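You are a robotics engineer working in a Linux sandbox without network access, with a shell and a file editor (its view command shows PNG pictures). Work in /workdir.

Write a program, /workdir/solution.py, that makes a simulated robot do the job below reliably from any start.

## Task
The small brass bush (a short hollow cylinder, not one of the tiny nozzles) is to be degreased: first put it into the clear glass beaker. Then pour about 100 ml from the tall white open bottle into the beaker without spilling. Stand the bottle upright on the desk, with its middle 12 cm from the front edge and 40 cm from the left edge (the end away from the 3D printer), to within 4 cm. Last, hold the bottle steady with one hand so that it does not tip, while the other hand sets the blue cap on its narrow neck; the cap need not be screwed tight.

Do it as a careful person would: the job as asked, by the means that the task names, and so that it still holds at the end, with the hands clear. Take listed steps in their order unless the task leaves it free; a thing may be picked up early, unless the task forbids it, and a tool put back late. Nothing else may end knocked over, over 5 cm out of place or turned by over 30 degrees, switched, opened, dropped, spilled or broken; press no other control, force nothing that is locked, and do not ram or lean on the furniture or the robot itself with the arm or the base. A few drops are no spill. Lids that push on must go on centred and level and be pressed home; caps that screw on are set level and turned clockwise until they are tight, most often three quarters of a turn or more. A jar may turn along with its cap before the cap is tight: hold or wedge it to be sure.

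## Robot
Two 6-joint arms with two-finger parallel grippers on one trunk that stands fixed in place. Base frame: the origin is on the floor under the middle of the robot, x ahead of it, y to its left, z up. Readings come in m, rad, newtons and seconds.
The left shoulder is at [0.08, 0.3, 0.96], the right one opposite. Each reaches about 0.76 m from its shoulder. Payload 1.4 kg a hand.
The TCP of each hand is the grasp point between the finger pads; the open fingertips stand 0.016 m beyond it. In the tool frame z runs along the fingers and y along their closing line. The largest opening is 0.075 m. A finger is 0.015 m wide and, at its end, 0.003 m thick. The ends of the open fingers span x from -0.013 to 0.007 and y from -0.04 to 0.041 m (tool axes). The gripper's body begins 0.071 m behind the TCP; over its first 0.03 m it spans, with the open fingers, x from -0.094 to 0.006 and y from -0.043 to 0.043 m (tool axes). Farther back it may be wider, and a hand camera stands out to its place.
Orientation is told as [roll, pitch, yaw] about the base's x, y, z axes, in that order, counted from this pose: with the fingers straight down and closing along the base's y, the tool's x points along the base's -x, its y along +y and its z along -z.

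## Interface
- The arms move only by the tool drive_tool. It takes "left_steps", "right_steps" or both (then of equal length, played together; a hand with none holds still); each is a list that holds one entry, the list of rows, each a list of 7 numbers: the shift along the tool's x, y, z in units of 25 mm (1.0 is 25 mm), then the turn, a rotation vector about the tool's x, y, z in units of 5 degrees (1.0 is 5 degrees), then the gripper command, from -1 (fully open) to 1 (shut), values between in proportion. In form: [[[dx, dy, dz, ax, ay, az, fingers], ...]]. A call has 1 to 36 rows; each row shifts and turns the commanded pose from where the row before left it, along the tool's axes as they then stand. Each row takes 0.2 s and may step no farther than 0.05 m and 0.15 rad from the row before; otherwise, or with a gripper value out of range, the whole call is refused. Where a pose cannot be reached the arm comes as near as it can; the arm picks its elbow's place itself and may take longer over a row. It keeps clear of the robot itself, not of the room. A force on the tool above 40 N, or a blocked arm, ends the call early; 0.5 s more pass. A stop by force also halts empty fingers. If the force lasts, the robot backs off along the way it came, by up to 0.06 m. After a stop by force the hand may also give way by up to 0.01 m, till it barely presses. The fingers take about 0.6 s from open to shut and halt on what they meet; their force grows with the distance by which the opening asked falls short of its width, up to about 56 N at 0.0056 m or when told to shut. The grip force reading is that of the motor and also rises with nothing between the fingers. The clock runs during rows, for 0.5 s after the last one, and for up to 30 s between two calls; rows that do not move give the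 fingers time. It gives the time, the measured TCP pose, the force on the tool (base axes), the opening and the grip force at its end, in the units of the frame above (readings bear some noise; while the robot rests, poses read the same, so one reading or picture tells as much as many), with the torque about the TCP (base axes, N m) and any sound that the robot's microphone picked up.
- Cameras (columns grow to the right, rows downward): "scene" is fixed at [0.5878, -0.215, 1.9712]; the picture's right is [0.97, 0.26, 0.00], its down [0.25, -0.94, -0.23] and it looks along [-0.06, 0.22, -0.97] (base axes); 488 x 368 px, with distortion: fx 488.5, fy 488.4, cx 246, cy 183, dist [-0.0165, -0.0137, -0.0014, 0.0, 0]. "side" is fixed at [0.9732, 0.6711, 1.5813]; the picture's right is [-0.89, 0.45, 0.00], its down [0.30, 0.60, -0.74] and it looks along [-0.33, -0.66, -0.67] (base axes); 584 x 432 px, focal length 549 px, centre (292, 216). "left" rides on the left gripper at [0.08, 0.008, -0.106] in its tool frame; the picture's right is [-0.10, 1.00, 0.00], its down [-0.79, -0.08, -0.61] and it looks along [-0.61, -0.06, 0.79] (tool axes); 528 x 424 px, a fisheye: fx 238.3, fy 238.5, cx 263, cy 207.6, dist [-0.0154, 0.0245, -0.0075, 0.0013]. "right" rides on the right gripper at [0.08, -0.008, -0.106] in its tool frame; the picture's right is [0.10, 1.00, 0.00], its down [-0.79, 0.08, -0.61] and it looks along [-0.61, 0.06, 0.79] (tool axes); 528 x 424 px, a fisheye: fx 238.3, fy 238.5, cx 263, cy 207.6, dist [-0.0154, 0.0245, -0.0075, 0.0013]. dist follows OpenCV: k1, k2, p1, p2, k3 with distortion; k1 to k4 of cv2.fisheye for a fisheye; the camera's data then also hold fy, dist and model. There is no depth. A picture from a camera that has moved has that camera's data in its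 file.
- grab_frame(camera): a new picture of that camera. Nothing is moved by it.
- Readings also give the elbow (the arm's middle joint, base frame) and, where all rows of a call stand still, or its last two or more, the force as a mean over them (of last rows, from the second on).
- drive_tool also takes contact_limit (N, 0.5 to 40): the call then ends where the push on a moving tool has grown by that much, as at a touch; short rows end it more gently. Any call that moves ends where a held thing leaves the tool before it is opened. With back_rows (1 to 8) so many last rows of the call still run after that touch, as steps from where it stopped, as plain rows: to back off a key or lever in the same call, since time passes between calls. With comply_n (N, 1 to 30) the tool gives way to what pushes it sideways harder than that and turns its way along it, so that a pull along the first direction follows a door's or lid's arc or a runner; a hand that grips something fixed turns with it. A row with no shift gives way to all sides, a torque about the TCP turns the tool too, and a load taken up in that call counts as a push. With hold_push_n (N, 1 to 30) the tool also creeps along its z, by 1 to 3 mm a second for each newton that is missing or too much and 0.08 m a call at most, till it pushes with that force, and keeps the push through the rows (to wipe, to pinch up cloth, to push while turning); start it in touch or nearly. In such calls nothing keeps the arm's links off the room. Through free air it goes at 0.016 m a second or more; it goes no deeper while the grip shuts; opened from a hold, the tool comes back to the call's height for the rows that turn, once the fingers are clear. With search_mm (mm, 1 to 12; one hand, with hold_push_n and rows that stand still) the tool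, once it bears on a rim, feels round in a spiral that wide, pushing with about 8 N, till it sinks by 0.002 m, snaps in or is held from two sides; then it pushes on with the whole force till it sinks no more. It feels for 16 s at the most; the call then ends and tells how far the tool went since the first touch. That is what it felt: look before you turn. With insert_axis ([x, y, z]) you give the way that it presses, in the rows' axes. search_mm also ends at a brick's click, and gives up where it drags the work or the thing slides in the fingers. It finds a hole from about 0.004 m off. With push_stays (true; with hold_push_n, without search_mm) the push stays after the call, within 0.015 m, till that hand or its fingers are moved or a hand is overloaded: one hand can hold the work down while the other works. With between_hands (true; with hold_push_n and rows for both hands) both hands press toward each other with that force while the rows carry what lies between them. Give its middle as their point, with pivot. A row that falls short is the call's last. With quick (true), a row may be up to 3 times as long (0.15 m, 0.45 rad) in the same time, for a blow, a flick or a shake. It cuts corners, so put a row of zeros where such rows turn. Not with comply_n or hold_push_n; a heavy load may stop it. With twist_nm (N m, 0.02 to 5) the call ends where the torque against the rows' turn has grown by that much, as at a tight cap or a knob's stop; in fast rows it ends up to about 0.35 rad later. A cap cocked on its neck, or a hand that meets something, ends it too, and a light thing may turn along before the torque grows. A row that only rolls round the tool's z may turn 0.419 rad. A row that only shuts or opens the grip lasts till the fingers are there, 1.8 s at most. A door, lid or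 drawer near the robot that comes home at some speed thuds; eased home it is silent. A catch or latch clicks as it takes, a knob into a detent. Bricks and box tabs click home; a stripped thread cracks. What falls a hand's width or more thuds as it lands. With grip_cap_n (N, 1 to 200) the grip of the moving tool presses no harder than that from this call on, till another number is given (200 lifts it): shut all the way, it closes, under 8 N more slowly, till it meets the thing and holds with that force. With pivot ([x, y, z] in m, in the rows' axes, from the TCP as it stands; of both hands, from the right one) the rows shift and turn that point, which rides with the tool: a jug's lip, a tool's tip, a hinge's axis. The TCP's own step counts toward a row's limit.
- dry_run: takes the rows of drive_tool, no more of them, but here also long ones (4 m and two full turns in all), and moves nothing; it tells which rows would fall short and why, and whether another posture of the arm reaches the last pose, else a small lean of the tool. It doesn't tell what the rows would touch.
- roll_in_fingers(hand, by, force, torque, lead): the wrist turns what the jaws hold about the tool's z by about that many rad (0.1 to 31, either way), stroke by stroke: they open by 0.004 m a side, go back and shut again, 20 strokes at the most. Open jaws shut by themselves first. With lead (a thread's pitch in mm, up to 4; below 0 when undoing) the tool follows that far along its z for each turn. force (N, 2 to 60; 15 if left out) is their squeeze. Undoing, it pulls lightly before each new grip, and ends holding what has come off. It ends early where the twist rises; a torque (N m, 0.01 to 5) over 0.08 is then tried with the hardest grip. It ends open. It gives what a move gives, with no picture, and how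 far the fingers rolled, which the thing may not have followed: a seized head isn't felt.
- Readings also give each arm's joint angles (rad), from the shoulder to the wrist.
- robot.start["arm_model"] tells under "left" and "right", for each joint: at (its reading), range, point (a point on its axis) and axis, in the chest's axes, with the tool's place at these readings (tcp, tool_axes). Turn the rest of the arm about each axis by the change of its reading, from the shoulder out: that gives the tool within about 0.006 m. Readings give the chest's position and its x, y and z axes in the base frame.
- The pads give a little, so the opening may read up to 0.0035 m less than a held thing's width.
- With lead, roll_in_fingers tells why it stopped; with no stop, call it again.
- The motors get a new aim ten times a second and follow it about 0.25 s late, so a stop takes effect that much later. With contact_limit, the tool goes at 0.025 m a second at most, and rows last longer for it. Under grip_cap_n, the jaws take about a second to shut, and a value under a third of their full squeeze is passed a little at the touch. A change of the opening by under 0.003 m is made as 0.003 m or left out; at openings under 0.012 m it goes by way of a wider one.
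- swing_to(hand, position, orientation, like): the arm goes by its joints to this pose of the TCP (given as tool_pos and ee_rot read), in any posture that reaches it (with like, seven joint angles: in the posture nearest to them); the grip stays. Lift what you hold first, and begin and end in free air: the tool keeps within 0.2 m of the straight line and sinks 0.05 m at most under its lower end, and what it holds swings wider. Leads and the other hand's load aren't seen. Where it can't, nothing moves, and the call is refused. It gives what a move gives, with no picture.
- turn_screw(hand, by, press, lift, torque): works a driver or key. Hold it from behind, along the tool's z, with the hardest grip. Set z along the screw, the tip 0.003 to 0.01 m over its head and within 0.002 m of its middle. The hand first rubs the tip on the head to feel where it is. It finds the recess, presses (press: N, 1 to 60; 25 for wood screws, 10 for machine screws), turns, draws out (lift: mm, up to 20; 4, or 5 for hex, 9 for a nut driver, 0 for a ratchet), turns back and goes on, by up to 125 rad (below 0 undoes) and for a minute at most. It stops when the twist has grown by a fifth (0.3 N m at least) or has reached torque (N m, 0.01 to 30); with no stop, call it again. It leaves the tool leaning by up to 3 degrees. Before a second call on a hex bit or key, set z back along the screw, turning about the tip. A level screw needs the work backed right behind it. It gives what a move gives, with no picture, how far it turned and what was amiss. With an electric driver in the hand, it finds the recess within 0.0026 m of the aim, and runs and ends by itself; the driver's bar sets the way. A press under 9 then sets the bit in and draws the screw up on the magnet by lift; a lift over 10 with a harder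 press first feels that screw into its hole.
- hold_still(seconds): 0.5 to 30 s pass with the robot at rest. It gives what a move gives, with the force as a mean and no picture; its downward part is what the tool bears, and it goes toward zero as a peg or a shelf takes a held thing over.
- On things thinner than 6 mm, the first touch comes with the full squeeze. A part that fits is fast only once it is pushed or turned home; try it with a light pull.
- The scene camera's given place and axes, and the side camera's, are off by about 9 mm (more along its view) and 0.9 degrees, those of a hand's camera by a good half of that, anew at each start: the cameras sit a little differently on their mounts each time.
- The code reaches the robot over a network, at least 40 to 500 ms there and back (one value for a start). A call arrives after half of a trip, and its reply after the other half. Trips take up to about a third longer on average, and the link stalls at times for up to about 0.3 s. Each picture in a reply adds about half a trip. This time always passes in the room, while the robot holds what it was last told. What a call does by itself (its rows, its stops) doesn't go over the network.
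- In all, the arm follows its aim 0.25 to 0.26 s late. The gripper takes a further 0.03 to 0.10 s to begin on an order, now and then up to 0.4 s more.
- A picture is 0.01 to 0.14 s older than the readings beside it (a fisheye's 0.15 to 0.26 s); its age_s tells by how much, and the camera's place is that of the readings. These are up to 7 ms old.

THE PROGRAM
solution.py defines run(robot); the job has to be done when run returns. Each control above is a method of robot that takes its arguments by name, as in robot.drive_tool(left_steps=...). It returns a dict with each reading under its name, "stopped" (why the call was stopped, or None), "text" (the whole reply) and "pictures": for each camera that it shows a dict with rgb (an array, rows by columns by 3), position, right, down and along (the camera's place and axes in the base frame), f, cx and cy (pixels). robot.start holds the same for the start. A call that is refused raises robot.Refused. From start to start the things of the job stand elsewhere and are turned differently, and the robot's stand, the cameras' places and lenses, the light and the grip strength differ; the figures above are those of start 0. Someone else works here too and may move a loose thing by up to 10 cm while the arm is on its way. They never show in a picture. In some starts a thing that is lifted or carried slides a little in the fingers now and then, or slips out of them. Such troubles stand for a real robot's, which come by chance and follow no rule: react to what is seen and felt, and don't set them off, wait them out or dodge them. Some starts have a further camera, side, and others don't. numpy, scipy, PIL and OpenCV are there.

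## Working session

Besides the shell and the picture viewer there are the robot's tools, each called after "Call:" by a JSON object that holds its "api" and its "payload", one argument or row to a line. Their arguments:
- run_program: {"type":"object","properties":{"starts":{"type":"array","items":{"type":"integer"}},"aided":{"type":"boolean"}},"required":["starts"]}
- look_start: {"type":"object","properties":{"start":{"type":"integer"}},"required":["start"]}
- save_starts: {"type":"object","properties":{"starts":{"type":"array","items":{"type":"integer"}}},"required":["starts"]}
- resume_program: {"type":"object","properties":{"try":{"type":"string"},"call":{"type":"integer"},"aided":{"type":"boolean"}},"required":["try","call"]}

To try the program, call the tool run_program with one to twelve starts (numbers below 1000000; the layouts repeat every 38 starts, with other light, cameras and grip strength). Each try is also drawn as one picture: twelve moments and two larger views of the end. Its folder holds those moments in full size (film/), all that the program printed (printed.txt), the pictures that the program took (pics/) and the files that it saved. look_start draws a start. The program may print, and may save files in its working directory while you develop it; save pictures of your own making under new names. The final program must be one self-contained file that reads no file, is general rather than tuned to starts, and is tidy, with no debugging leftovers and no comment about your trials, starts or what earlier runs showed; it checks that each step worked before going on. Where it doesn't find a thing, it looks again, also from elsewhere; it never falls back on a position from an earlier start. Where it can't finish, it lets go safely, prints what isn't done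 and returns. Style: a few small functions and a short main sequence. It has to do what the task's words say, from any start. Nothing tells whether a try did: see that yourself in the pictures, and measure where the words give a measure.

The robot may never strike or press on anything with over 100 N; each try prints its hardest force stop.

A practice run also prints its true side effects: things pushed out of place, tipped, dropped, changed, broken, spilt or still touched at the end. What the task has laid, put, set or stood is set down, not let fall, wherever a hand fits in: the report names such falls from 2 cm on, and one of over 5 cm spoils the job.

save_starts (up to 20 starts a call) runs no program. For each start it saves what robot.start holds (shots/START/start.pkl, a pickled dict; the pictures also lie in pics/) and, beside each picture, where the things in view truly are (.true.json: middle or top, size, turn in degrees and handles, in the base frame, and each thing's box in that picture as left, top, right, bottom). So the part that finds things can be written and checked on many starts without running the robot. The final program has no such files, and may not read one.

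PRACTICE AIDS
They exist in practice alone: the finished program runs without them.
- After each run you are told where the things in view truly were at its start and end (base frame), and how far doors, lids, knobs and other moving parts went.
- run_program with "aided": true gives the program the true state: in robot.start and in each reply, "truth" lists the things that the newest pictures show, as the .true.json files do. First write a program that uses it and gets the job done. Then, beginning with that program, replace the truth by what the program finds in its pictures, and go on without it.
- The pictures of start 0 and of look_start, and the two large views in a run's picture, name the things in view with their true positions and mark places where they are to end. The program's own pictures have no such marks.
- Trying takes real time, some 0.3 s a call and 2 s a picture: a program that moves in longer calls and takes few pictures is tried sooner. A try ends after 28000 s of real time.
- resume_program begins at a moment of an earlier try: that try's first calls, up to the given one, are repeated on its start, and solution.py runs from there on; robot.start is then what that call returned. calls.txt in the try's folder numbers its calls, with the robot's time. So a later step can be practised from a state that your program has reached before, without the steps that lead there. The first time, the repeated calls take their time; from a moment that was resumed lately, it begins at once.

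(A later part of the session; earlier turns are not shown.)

```bash
cd /workdir; ls dev dev/src; cat dev/src/10_geom.py
```

```text
dev:
b.sh
cam.py
crop.py
e1.py
e2.py
e3.py
e4.py
e5.py
e6.py
e7.py
e8.py
edge.py
kin.py
kin2.py
lib.py
model.py
mont.py
off.py
rec.py
src
summ.py
t.py
truecam.py
truepose.py
view.py

dev/src:
10_geom.py
20_see.py
30_scene.py
"""Degrease the brass bush: bush into the beaker, pour 100 ml, stand the bottle, set its cap on.

The hand cameras do all the finding. The same pictures calibrate the arms, whose readings are
some degrees off: the room's straight edges give a camera's bearing, the things give its place.
Poses are 4 x 4 matrices in the base frame; most helpers also take stacks of them.
"""
import itertools
from dataclasses import dataclass

import cv2
import numpy as np
from numpy import radians
from numpy.linalg import inv, norm
from scipy.optimize import least_squares
from scipy.spatial.transform import Rotation

X, Y, Z = np.eye(3)
DESK_HEIGHT = 0.75
DESK_DEPTH = 0.60


class Trouble(Exception):
    """A step cannot be finished."""


# ---------------------------------------------------------------- poses

def shift(offset):
    offset = np.asarray(offset, float)
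    pose = np.tile(np.eye(4), offset.shape[:-1] + (1, 1))
    pose[..., :3, 3] = offset
    return pose


def turn(axis, angle=1.0):
    vector = np.asarray(axis, float) * np.asarray(angle, float)[..., None]
    pose = shift(0 * vector)
    pose[..., :3, :3] = Rotation.from_rotvec(vector.reshape(-1, 3)).as_matrix().reshape(vector.shape + (3,))
    return pose


def place(pose):
    return pose[..., :3, 3]


def rotation_vector(pose):
    return Rotation.from_matrix(pose[..., :3, :3].reshape(-1, 3, 3)).as_rotvec().reshape(place(pose).shape)


def carry(pose, points):
    return points @ pose[..., :3, :3].swapaxes(-1, -2) + place(pose)[..., None, :]


def unit(vectors):
    return vectors / (norm(vectors, axis=-1, keepdims=True) + 1e-12)


def pointing(yaw, tilt):
    """The hand's bearing with a level closing line and the fingers tilted forward from straight down."""
    return turn(Z, yaw) @ turn(Y, np.pi - np.asarray(tilt))


def line(start, end, step=0.02):
    """Poses along the straight way from start (left out) to end."""
    way, twist = place(end) - place(start), rotation_vector(inv(start) @ end)
    count = int(max(norm(way), 0.25 * norm(twist)) / step) + 1
    share = np.arange(1, count + 1) / count
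    return shift(share[:, None] * way) @ start @ turn(twist, share)


def grid(*axes):
    """All combinations of the given values, as one flat array for each axis."""
    return [a.ravel() for a in np.meshgrid(*axes, indexing='ij')]


# ---------------------------------------------------------------- kinematics

LINKS = np.array([0.264, 0.2522, 0.0739])
ELBOW_KINK = 0.2402
WRIST_TO_TCP = np.array([0.044, 0.0, 0.1666])
JOINT_LOW = np.array([-1.9, -1.5, ELBOW_KINK + 0.12, -1.5, -1.5, -2.0])
JOINT_HIGH = np.array([1.9, 2.0, 3.0, 1.5, 1.5, 2.0])


def skeleton(base, joints):
    """Shoulder, elbow, forearm's end and wrist, and the tool's pose."""
    azimuth, pitches = joints[..., 0], np.cumsum(joints[..., 1:4], -1)
    slopes = pitches - [0, ELBOW_KINK, 0]
    outward = np.stack([np.cos(azimuth), np.sin(azimuth), 0 * azimuth], -1)[..., None, :]
    links = (LINKS * np.sin(slopes))[..., None] * outward + (LINKS * np.cos(slopes))[..., None] * Z
    bones = base + np.cumsum(np.concatenate([0.02 * outward, links], -2), -2)
    tool = (shift(bones[..., 3, :]) @ turn(Z, azimuth) @ turn(Y, pitches[..., 2])
            @ turn(X, joints[..., 4]) @ turn(Z, joints[..., 5]) @ shift(WRIST_TO_TCP))
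    return bones, tool


def solve_joints(base, tool):
    """Joint angles for a tool pose; the elbow is straight where the pose is too far."""
    wrist = place(tool @ shift(-WRIST_TO_TCP)) - base
    azimuth = np.arctan2(wrist[..., 1], wrist[..., 0])
    m = turn(Z, -azimuth) @ tool
    pitch = np.arctan2(m[..., 0, 2], m[..., 2, 2]) % (2 * np.pi)
    out = np.hypot(wrist[..., 0], wrist[..., 1]) - 0.02 - LINKS[2] * np.sin(pitch)
    up = wrist[..., 2] - LINKS[2] * np.cos(pitch)
    a, b = LINKS[:2]
    bend = np.arccos(np.clip((out ** 2 + up ** 2 - a * a - b * b) / (2 * a * b), -1, 1))
    shoulder = np.arctan2(out, up) - np.arctan2(b * np.sin(bend), a + b * np.cos(bend))
    elbow = bend + ELBOW_KINK
    return np.stack([azimuth, shoulder, elbow, pitch - shoulder - elbow,
                     -np.arcsin(np.clip(m[..., 1, 2], -1, 1)), np.arctan2(m[..., 1, 0], m[..., 1, 1])], -1)
```

```bash
cd /workdir; cat dev/src/20_see.py
```

```text
# ---------------------------------------------------------------- shapes

@dataclass(eq=False)
class Thing:
    """A solid of revolution. Its own frame has the origin under its middle and z up its axis."""
    name: str
    profile: tuple        # (radius, height) from the foot to the top
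    tint: tuple           # the mix of log red, green and blue in which it outshines the desk
    contrast: float       # by about how much at the least

    @property
    def radius(self):
        return self.profile[0][0]

    @property
    def height(self):
        return self.profile[-1][1]


GREY = (1 / 3, 1 / 3, 1 / 3)
BUSH = Thing('brass bush', ((0.008, 0), (0.008, 0.016)), (1, 0, -1), 0.6)
BEAKER = Thing('beaker', ((0.035, 0), (0.035, 0.095)), GREY, 0.15)
BOTTLE = Thing('bottle', ((0.033, 0), (0.033, 0.110), (0.0135, 0.137), (0.0135, 0.155)), GREY, 0.8)
CAP = Thing('cap', ((0.017, 0), (0.017, 0.016)), (-1, 0, 1), 0.6)


def outline(thing, eye, detail=6):
    """Points round a thing's silhouette as seen from eye, both in its own frame."""
    radius, height = np.array(thing.profile, float).T
    away, above = norm(eye[..., :2], axis=-1, keepdims=True), eye[..., 2:]
    flare = np.diff(radius) / np.diff(height)
    grazing = np.arccos(np.clip((radius[1:] + flare * (above - height[1:])) / away, -1, 1))
    grazing = np.concatenate([np.pi * (above < 0), grazing, np.pi * (above > height[-1])], -1)
    knots = 2 * len(radius)
    blend = np.maximum(0, 1 - abs(np.arange((knots - 1) * detail + 1)[:, None] / detail - np.arange(knots)))
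    blend = np.concatenate([blend, blend[-2::-1]])
    angle = np.repeat(grazing, 2, -1)[..., 1:-1] @ blend.T
    angle[..., len(blend) // 2 + 1:] *= -1
    angle += np.arctan2(eye[..., 1:2], eye[..., :1])
    radius, height = blend @ np.repeat(radius, 2), blend @ np.repeat(height, 2)
    return np.stack([radius * np.cos(angle), radius * np.sin(angle), height + 0 * angle], -1)


# Cross-sections along the tool's z: (z, least x, most x, thickness). A finger's start at its pad.
FINGER = ((0.016, -0.011, 0.006, 0.003), (0.0, -0.022, 0.006, 0.009), (-0.02, -0.04, 0.006, 0.019),
          (-0.03, -0.06, 0.006, 0.025), (-0.042, -0.097, 0.006, 0.031), (-0.06, -0.097, 0.006, 0.031))
PALM = ((-0.06, -0.097, 0.008, 0.045), (-0.085, -0.097, 0.008, 0.045))
MOTOR = ((-0.085, -0.074, -0.014, 0.03), (-0.17, -0.074, -0.014, 0.03))
FINGERTIP = np.array([0.006, 0.0015, 0.016])


def hand_parts(opening):
    """The corners of each cross-section of the two fingers, the palm and the motor."""
    def sections(rows, inner, sign):
        return np.array([[(x, sign * y, z) for x, y in ((back, inner(t)), (front, inner(t)), (front, outer), (back, outer))]
                         for z, back, front, t in rows for outer in [max(inner(t), 0) + t]])
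    return ([sections(FINGER, lambda t: opening / 2, sign) for sign in (1, -1)]
            + [sections(rows, lambda t: -t, 1) for rows in (PALM, MOTOR)])


# ---------------------------------------------------------------- pictures

class View:
    """A picture from a hand's camera, with the joint readings that go with it."""

    def __init__(self, arm, picture, opening):
        self.arm, self.opening = arm, opening
        self.joints = solve_joints(arm.base, camera_pose(picture) @ inv(arm.mount))
        self.focal = np.array([picture['f'], picture['fy']])
        self.centre = np.array([picture['cx'], picture['cy']])
        angle = np.linspace(0, 1.3, 300)
        self.lens = angle, angle * np.polyval([*picture['dist'][::-1], 1], angle ** 2)
        self.rgb = cv2.GaussianBlur(picture['rgb'].astype(np.float32), (0, 0), 0.6)
        self.logs = np.log(self.rgb + 6)
        self.free = self.unhidden()
        self.lines = self.straight_edges()

    @property
    def camera(self):
        return camera_model(self.arm.base, self.joints, self.arm.mount, self.arm.errors)

    def pixels(self, points):
        """Where points of the camera's frame show."""
        off_axis = np.hypot(points[..., 0], points[..., 1]) + 1e-9
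        bent = np.interp(np.arctan2(off_axis, points[..., 2]), *self.lens)
        return points[..., :2] * (bent / off_axis)[..., None] * self.focal + self.centre

    def rays(self, pixels):
        flat = (pixels - self.centre) / self.focal
        angle = np.interp(norm(flat, axis=-1, keepdims=True), *self.lens[::-1])
        return np.concatenate([unit(flat) * np.sin(angle), np.cos(angle)], -1)

    def project(self, points):
        return self.pixels(carry(inv(self.camera), points))

    def unhidden(self):
        """1 where the picture shows the room, 0 on the own hand and outside the lens."""
        free = np.zeros(self.rgb.shape[:2], np.float32)
        cv2.circle(free, self.centre.astype(int).tolist(), int(1.08 * self.focal[0]), 1, -1)
        to_camera = inv(mount_model(self.arm.mount, self.arm.errors))
        for part in hand_parts(self.opening):
            for pair in zip(part, part[1:]):
                corners = np.concatenate(pair)
                points = (corners[:, None] + corners).reshape(-1, 3) / 2
                cv2.fillConvexPoly(free, cv2.convexHull(self.pixels(carry(to_camera, points)).astype(np.int32)), 0)
        return cv2.erode(free, np.ones((9, 9)), borderValue=0)

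    def straight_edges(self):
        """For each straight edge: the normal of its plane, the ray to its middle, its angular error."""
        grey = (16 * np.sqrt(self.rgb.mean(-1))).clip(0, 255).astype(np.uint8)
        ends = cv2.createLineSegmentDetector(cv2.LSD_REFINE_STD, 1.0, 0.6, 1.0).detect(grey)[0]
        ends = np.zeros((0, 2, 2)) if ends is None else ends.reshape(-1, 2, 2)
        length = norm(ends[:, 0] - ends[:, 1], axis=-1)
        keep = (length > 14) & (sample(self.free, ends).min(-1) > 0.5)
        rays = self.rays(ends[keep])
        return unit(np.cross(rays[:, 0], rays[:, 1])), unit(rays.sum(1)), 0.005 + 0.35 / length[keep]


def camera_pose(picture):
    axes = np.array([picture['right'], picture['down'], picture['along']]).T
    return shift(picture['position']) @ turn(Rotation.from_matrix(axes).as_rotvec())


def sample(image, pixels):
    flat = np.float32(pixels).reshape(-1, 2)
    sheet = np.resize(flat, (len(flat) // 1024 + 1, 1024, 2))
    values = cv2.remap(image, sheet, None, cv2.INTER_LINEAR).reshape(-1, *image.shape[2:])
    return values[:len(flat)].reshape(pixels.shape[:-1] + image.shape[2:])


def pieces(pixels):
    """Middles, outward normals and lengths of the pieces of an outline in the picture."""
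    step = np.diff(pixels, axis=-2)
    return pixels[..., 1:, :] - step / 2, unit(step[..., ::-1] * [-1, 1]), norm(step, axis=-1)


def silhouette(view, thing, pose, detail):
    to_camera = inv(view.camera) @ pose
    points = outline(thing, place(inv(to_camera)), detail)
    return points, *pieces(view.pixels(carry(to_camera, points)))


def match(views, thing, poses, width):
    """How well the thing stands out at each pose, from -1 to 1; hidden outline counts for nothing."""
    total, seen = 0, 0
    for view in views:
        _, middle, normal, length = silhouette(view, thing, poses, 4)
        weight = sample(view.free, middle) * length / length.sum(-1, keepdims=True)
        shade = cv2.GaussianBlur(view.logs @ np.float32(thing.tint), (0, 0), width / 3)
        step = sample(shade, middle - width * normal) - sample(shade, middle + width * normal)
        total = total + (weight * np.interp(step / thing.contrast, (-1, 1, 4, 8), (-1, 1, 1, 0))).sum(-1)
        seen = seen + weight.sum(-1)
    return total / np.maximum(seen, 0.7 * np.sqrt(len(views)))


def search(views, thing, low, high, width=2.0):
    """The best place on the desk between two corners, and its match."""
    for step in (0.005, 0.0015):
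        x, y = grid(*[np.arange(a, b + step, step) for a, b in zip(low, high)])
        feet = np.stack([x, y, np.full_like(x, DESK_HEIGHT)], -1)
        scores = np.concatenate([match(views, thing, shift(part), width)
                                 for part in np.array_split(feet, len(feet) // 4000 + 1)])
        best = feet[scores.argmax()]
        low, high = best[:2] - 0.006, best[:2] + 0.006
    return best, scores.max()


def trace(view, thing, pose, span):
    """Looks across the expected outline for the real one.

    Gives outline points in the thing's frame, the planes through the lens that they
    are seen in, and the share of the outline that each stands for.
    """
    points, middle, normal, length = silhouette(view, thing, pose, 10)
    across = np.arange(-span - 1, span + 1.01, 0.25)
    comb = middle[:, None] + across[:, None] * normal[:, None]
    colour, shade = sample(view.rgb, comb), sample(view.logs, comb) @ thing.tint
    rise = (shade[:, :-8] - shade[:, 8:]) / thing.contrast
    strength = norm(colour[:, :-8] - colour[:, 8:], axis=-1) * np.clip(rise, 0, 1)
    peak = (strength * np.exp(-0.5 * (across[4:-4] / span) ** 2)).argmax(1)
    rows = np.arange(len(peak))
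    near = np.maximum(strength - 0.7 * strength[rows, peak, None], 0) * (abs(np.arange(strength.shape[1]) - peak[:, None]) < 6)
    edge = middle + (near @ across[4:-4] / (near.sum(1) + 1e-9))[:, None] * normal
    good = (rise[rows, peak] > 0.3) & (sample(view.free, edge) > 0.5) & (length > 0.05)
    planes = unit(np.cross(view.rays(edge), view.rays(edge + normal[:, ::-1] * [-1, 1])))
    return ((points[1:] + points[:-1]) / 2)[good], planes[good], (length / length.sum())[good]


def soften(errors, scale=1.0):
    """Residuals whose squares grow only slowly for outliers."""
    return np.sign(errors) * scale * np.sqrt(np.log1p((errors / scale) ** 2))


def off_plane(points, planes):
    """How far points of the camera's frame lie from their planes, in about pixels."""
    return 240 * (unit(points) * planes).sum(-1)


def measure(views, thing, pose, slack, lean=1e-4, spans=(5, 3, 2)):
    """Fits a thing's pose to its outlines. Gives the pose, the traces and the share of outline that fits."""
    middle = shift(Z * thing.height / 2)
    lenses = [inv(view.camera) for view in views]
    prior = np.r_[np.broadcast_to(slack, 3), lean, lean]

    def moved(change):
        return shift(change[:3]) @ pose @ middle @ turn([*change[3:], 0]) @ inv(middle)

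    def misses(change):
        return np.concatenate([off_plane(carry(lens @ moved(change), points), planes)
                               for lens, (points, planes, _) in zip(lenses, traces)])

    change = np.zeros(5)
    for span in spans:
        traces = [trace(view, thing, moved(change), span) for view in views]
        shares = np.concatenate([share for _, _, share in traces])
        change = least_squares(lambda c: np.r_[soften(misses(c), span / 4) * 10 * np.sqrt(shares), c / prior],
                               change, x_scale=prior, method='lm').x
    return moved(change), traces, shares[abs(misses(change)) < 1].sum() / len(views)


def fingertips(view):
    """The fingertips that stand out against a light wall, as (point of the tool, ray) pairs."""
    found = []
    to_camera = inv(mount_model(view.arm.mount, view.arm.errors))
    for sign in (1, -1) if view.opening > 0.03 else (0,):
        tip = (FINGERTIP + Y * view.opening / 2) * [1, sign, 1]
        pixel, root = view.pixels(carry(to_camera, np.array([tip, tip + [0, sign * 0.004, -0.02]])))
        outward = unit(pixel - root)
        along, across = np.mgrid[-30:22:0.25, -24:24:0.25]
        window = pixel + along[..., None] * outward + across[..., None] * outward[::-1] * [-1, 1]
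        grey = sample(view.rgb.mean(-1), window)
        dark, light = np.percentile(grey[:40], 5), np.median(grey[-60:])
        _, labels, stats, _ = cv2.connectedComponentsWithStats(np.uint8(grey < (dark + light) / 2))
        if light < 1.6 * dark or len(stats) < 2:
            continue
        finger = labels == 1 + stats[1:, cv2.CC_STAT_AREA].argmax()
        end = finger & (along > along[finger].max() - 3)
        if along[end].max() < 20 and np.ptp(across[end]) < 10:
            found.append((tip, view.rays(window[end].mean(0) + outward)))
    return found


# ---------------------------------------------------------------- calibration

# An arm's errors: six joint offsets, the sag of three joints, the camera's turn and shift on its mount.
USUAL_ERRORS = np.r_[radians([1, 2.5, 4, 4, 1.5, 1.5]), radians([0.7, 1, 1]), radians([0.4] * 3), 0.003, 0.003, 0.007]
LEVERS = np.array([[1, 0, 0], [0.7, 1, 0], [0.3, 0.4, 1]])


def joint_errors(joints, errors):
    sag = np.sin(np.cumsum(joints[..., 1:4], -1) - [0, ELBOW_KINK, 0]) @ LEVERS * errors[..., 6:9]
    return errors[..., :6] + sag @ np.eye(6)[1:4]


def mount_model(mount, errors):
    return mount @ shift(errors[..., 12:]) @ turn(errors[..., 9:12])


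def camera_model(base, joints, mount, errors):
    return skeleton(base, joints + joint_errors(joints, errors))[1] @ mount_model(mount, errors)


def stack(groups, widths):
    """Joins the groups' arrays column by column, with a first column that tells each row's group."""
    columns = [np.concatenate([np.zeros((0, w)), *[np.reshape(g[i], (-1, w)) for g in groups]])
               for i, w in enumerate(widths)]
    return np.repeat(np.arange(len(groups)), [len(g[0]) for g in groups]).astype(int), *columns


def calibrate(arms, views, sightings, scales=(1,)):
    """Fits the arms' errors and the things' places to all that was seen.

    A sighting is (view, spot, trace); a spot is the foot of a thing, which is updated in place.
    """
    spots = list({id(spot): spot for _, spot, _ in sightings}.values())
    arm_of = [arms.index(view.arm) for view in views]
    bases = np.array([view.arm.base for view in views])[:, None]
    joints, mounts = np.array([view.joints for view in views]), np.array([view.arm.mount for view in views])
    line_view, normals, middles, spread = stack([view.lines for view in views], (3, 3, 1))
    which, points, planes, shares = stack([seen for _, _, seen in sightings], (3, 3, 1))
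    edge_view = np.array([views.index(view) for view, _, _ in sightings], int)[which]
    edge_spot = np.array([[id(s) for s in spots].index(id(spot)) for _, spot, _ in sightings], int)[which]
    tip_arm, tips, tip_rays = stack([([t for t, _ in arm.tips], [r for _, r in arm.tips]) for arm in arms], (3, 3))
    start = np.concatenate([arm.errors for arm in arms] + [spot[:2] for spot in spots])
    count = len(arms) * len(USUAL_ERRORS)

    def residuals(values, scale):
        errors, feet = values[:count].reshape(len(arms), -1), values[count:].reshape(-1, 2)
        cameras = camera_model(bases, joints, mounts, errors[arm_of])
        axes = cameras[line_view, :3, :3]
        askew = np.einsum('nij,nj->ni', axes, normals) / np.sqrt(1.05 - np.einsum('nij,nj->ni', axes, middles) ** 2)
        askew = np.take_along_axis(askew, abs(askew).argmin(1)[:, None], 1) / spread
        in_room = points + np.c_[feet, np.full(len(feet), DESK_HEIGHT)][edge_spot]
        missed = off_plane(carry(inv(cameras)[edge_view], in_room[:, None])[:, 0], planes)
        lenses = inv(mount_model(np.array([arm.mount for arm in arms]), errors))
        return np.r_[0.5 * scale * np.tanh(askew[:, 0] / scale),
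                     soften(missed, scale ** 2) * 5 * np.sqrt(shares[:, 0]),
                     800 * (unit(carry(lenses[tip_arm], tips[:, None])[:, 0]) - tip_rays).ravel(),
                     (errors / USUAL_ERRORS).ravel(), (values - start)[count:] / 0.1]

    values = start
    for scale in scales:
        values = least_squares(residuals, values, args=(1.5 * scale,), x_scale=0.01, method='lm', ftol=1e-4).x
    for arm, errors in zip(arms, values[:count].reshape(len(arms), -1)):
        arm.errors = errors
    for spot, foot in zip(spots, values[count:].reshape(-1, 2)):
        spot[:2] = foot
```

```bash
cd /workdir; cat dev/src/30_scene.py; cat dev/rec.py; cat dev/off.py; cat dev/truepose.py
```

```text
# ---------------------------------------------------------------- the desk

WORK_AREA = np.array([[0.15, -0.36], [0.9, 0.36]])


def edge_contrast(views, axis, level, span, outward):
    """How clearly the dark desk ends along each of the lines at which coordinate axis has a level."""
    points = np.zeros((len(level), 40, 3)) + DESK_HEIGHT * Z
    points[..., axis], points[..., 1 - axis] = level[:, None], np.linspace(*span, 40)
    total, seen = 0, 0
    for view in views:
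        inner, outer = (view.project(points + side * outward * np.eye(3)[axis]) for side in (-0.006, 0.006))
        above = (level - place(view.camera)[axis]) * outward > 0
        weight = sample(view.free, inner) * sample(view.free, outer) * above[:, None]
        shade = view.logs.mean(-1)
        total = total + (weight * np.clip(sample(shade, outer) - sample(shade, inner), -0.5, 0.5)).sum(-1)
        seen = seen + weight.sum(-1)
    return 2 * total / (seen + 20)


def find_corner(views):
    """The desk's front left corner."""
    fronts = np.arange(0.05, 0.6, 0.002)
    depthwise = (edge_contrast(views, 0, fronts, (-0.15, 0.2), -1)
                 + edge_contrast(views, 0, fronts + DESK_DEPTH, (-0.05, 0.2), 1))
    front = fronts[depthwise.argmax()]
    lefts = np.arange(0.1, 0.55, 0.002)
    sideways = edge_contrast(views, 1, lefts, (front + 0.05, front + DESK_DEPTH - 0.05), 1)
    if min(depthwise.max(), sideways.max()) < 0.3:
        return None
    return np.array([front, lefts[(sideways > 0.5 * sideways.max()).argmax()] + 0.005, DESK_HEIGHT])


class Scene:
    """Where the things stand, and the views that tell so."""

    def __init__(self, arms):
        self.arms, self.views, self.sightings = arms, [], []
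        self.spots, self.corner = {}, None

    def refit(self, scales=(1,)):
        calibrate(self.arms, self.views, self.sightings, scales)

    def sight(self, view, thing, spot, slack=0.004):
        """Enters the thing's outline in this view as evidence, if it shows well at that spot."""
        pose, (seen,), share = measure([view], thing, shift(spot), slack)
        if share > 0.4:
            self.sightings.append((view, spot, seen))
        return place(pose) if share > 0.4 else None

    def first_fit(self):
        """Calibrates from scratch by the two things that a single picture shows for sure."""
        self.sightings = []
        self.refit((8, 4, 2, 1))
        for thing in (CAP, BOTTLE):
            finds = []
            for view in self.views:
                foot, score = search([view], thing, *WORK_AREA, width=3.5)
                pose, (seen,), share = measure([view], thing, shift(foot), 0.02, spans=(8, 5, 3, 2))
                if score > 0.5 and share > 0.5:
                    finds.append((view, place(pose), seen))
            if finds:
                spot = np.median([foot for _, foot, _ in finds], axis=0) * [1, 1, 0] + DESK_HEIGHT * Z
                self.sightings += [(view, spot, seen) for view, foot, seen in finds if norm(foot - spot) < 0.07]
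        self.refit((4, 2, 1))

    def study(self):
        """Finds the desk and the things in all views so far. Tells whether none is missing."""
        self.first_fit()
        self.corner = find_corner(self.views)
        if self.corner is None:
            return False
        self.spots, self.sightings = {}, []
        for thing in (CAP, BOTTLE, BUSH, BEAKER):
            spot, score = search(self.views, thing, *self.desk_area())
            print(thing.name, round(score, 2), end=' ')
            if score > 0.35:
                self.spots[thing] = spot
                for view in self.views:
                    self.sight(view, thing, spot)
        self.refit()
        return len(self.spots) == 4

    def desk_area(self):
        return self.corner[:2] + [0, -0.66], self.corner[:2] + [DESK_DEPTH, 0]


# ======== DEV recorder
import pickle as _pk, traceback as _tb
np.set_printoptions(precision=4, suppress=True, linewidth=200)
class _Rec:
    def __init__(s, robot):
        s._r = robot; s.start = robot.start; s.Refused = robot.Refused; s.log = [('start', {}, robot.start)]
    def __getattr__(s, n):
        def call(**kw):
            r = getattr(s._r, n)(**kw); s.log.append((n, kw, r))
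            if r.get('stopped'): print('  [call %d %s stopped: %s]' % (len(s.log) - 1, n, r['stopped']))
            return r
        return call
_run = run
def run(robot):
    global REC
    REC = _Rec(robot)
    try: _run(REC)
    finally: _pk.dump(REC.log, open('log.pkl', 'wb'))
# offline helpers: load program parts and logs
import sys,pickle,glob,os,time
os.chdir('/workdir'); sys.path.insert(0,'dev')
_src=''.join(open(f).read() for f in sorted(glob.glob('dev/src/*.py')))
open('v/_all.py','w').write(_src); exec(compile(_src,'v/_all.py','exec'))
from mont import mont
from summ import truth
np.set_printoptions(formatter={'float':lambda x:'%5.1f'%x},linewidth=220)
NAMES={BUSH:'brass bush',BEAKER:'lab beaker',BOTTLE:'alcohol bottle',CAP:'alcohol bottle cap'}
def tfoot(s,th): return np.r_[truth(s%38)[NAMES[th]]['centre'][:2],.75]
def gam(im,g=0.7): return (255*(np.clip(im,0,255)/255.)**g).astype(np.uint8)[...,::-1].copy()
class FakeArm:
    def __init__(s,name,st):
        s.name=name; s.base=np.array([.06,.3 if name=='left' else -.3,.96]); s.errors=np.zeros(15); s.tips=[]
        T=shift(st[name+'_tool_pos'])@turn(Rotation.from_euler('xyz',st[name+'_ee_rot']).as_rotvec())@turn(Y,np.pi)
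        s.mount=inv(T)@camera_pose(st['pictures'][name])
def loadviews(run):
    log=pickle.load(open(glob.glob(f'runs/{run}/log.pkl')[0],'rb')); st=log[0][2]
    arms={h:FakeArm(h,st) for h in('left','right')}; V=[]; last=st
    for n,k,r in log:
        if n=='grab_frame': h=k['camera']; V.append(View(arms[h],r['pictures'][h],last[h+'_grip_width']))
        elif 'left_tool_pos' in r: last=r
    return list(arms.values()),V
def draw(v,items=(),mask=True,z=2):
    im=cv2.resize(gam(v.rgb),None,fx=z,fy=z,interpolation=cv2.INTER_CUBIC)
    if mask:
        c,_=cv2.findContours(np.uint8(v.free>.5),cv2.RETR_LIST,cv2.CHAIN_APPROX_SIMPLE); cv2.polylines(im,[x*z for x in c],True,(255,0,255))
    for th,pose in items:
        for u in silhouette(v,th,pose,8)[1]: cv2.circle(im,np.round((u+.5)*z-.5).astype(int).tolist(),0,(0,0,255))
    return im[::-1,::-1].copy()
def manh(v):
    n,mid,sig=v.lines; R=v.camera[:3,:3]; n=n@R.T; mid=mid@R.T; best=np.zeros(3)
    for step,k in((0.025,6),(0.008,3),(0.002,3)):
        G=best+step*np.stack(grid(*[np.arange(-k,k+1)]*3),-1); Rs=turn(G)[:,:3,:3]
        e=(np.abs(np.einsum('kij,nj->kni',Rs,n))/np.sqrt(1.05-np.einsum('kij,nj->kni',Rs,mid)**2)).min(2)
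        sc=(np.exp(-0.5*e**2/(sig**2+(step/2)**2))/sig).sum(1); best=G[sc.argmax()]
    return best
from off import *
import cam as C
bad={9:(2,3),32:(2,),8:(2,15),17:(2,),26:(15,)}
def load006(s):
    st=pickle.load(open(f'shots/{s}/start.pkl','rb')); arms={h:FakeArm(h,st) for h in('left','right')}
    return list(arms.values()),[View(arms[d['cam']],d['pic'],d['r'][d['cam']+'_grip_width']) for d in C.load(f'006_start{s}') if d['cam']!='scene']
class Free:
    def __init__(s,v,c): s.__dict__.update(v.__dict__); s.camera=c
    pixels=View.pixels; rays=View.rays; project=View.project
out={}
print({k:truth(0)[n]['size'] for k,n in enumerate(NAMES.values())})
for s in (9,11,13,17,26,30,32,8,23,0,2,3,5):
    arms,V=load006(s) if s in(2,3,5) else loadviews(f'009_start{s}'); S=Scene(arms)
    S.views=[v for i,v in enumerate(V) if i not in bad.get(s,())]
    for v in S.views:
        if v.camera[2,2]>-.3: v.arm.tips+=fingertips(v)
    S.first_fit(); off=np.mean([sp-min((tfoot(s,t) for t in(CAP,BOTTLE)),key=lambda f:norm(f-sp)) for _,sp,_ in S.sightings],0)
    for v in S.views:
        c0=shift(-off)@v.camera; x=np.zeros(6); cam=lambda x:shift(x[:3])@c0@turn(x[3:]); n,mid,sig=v.lines
        for span in(6,4,3,2):
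            tr=[(th,trace(Free(v,cam(x)),th,shift(tfoot(s,th)),span)) for th in NAMES]; tr=[(th,t) for th,t in tr if t[2].sum()>.4]
            def res(x):
                R=cam(x)[:3,:3]; e=abs((n@R.T)/np.sqrt(1.05-(mid@R.T)**2)).min(1)/sig
                return np.concatenate([.7*1.5*np.tanh(e/1.5),x/[.03,.03,.03,.02,.02,.02]]+[soften(off_plane(carry(inv(cam(x)),t[0]+tfoot(s,th)),t[1]),span/3)*7*np.sqrt(t[2]) for th,t in tr])
            o=least_squares(res,x,x_scale=.01,method='lm'); x=o.x
        out.setdefault((s,v.arm.name),[]).append(dict(q=v.joints,base=v.arm.base,mount=v.arm.mount,cam=cam(x),info=np.linalg.cholesky(o.jac.T@o.jac).T,n=len(tr),tips=v.arm.tips))
pickle.dump(out,open('v/truecams.pkl','wb'))
```

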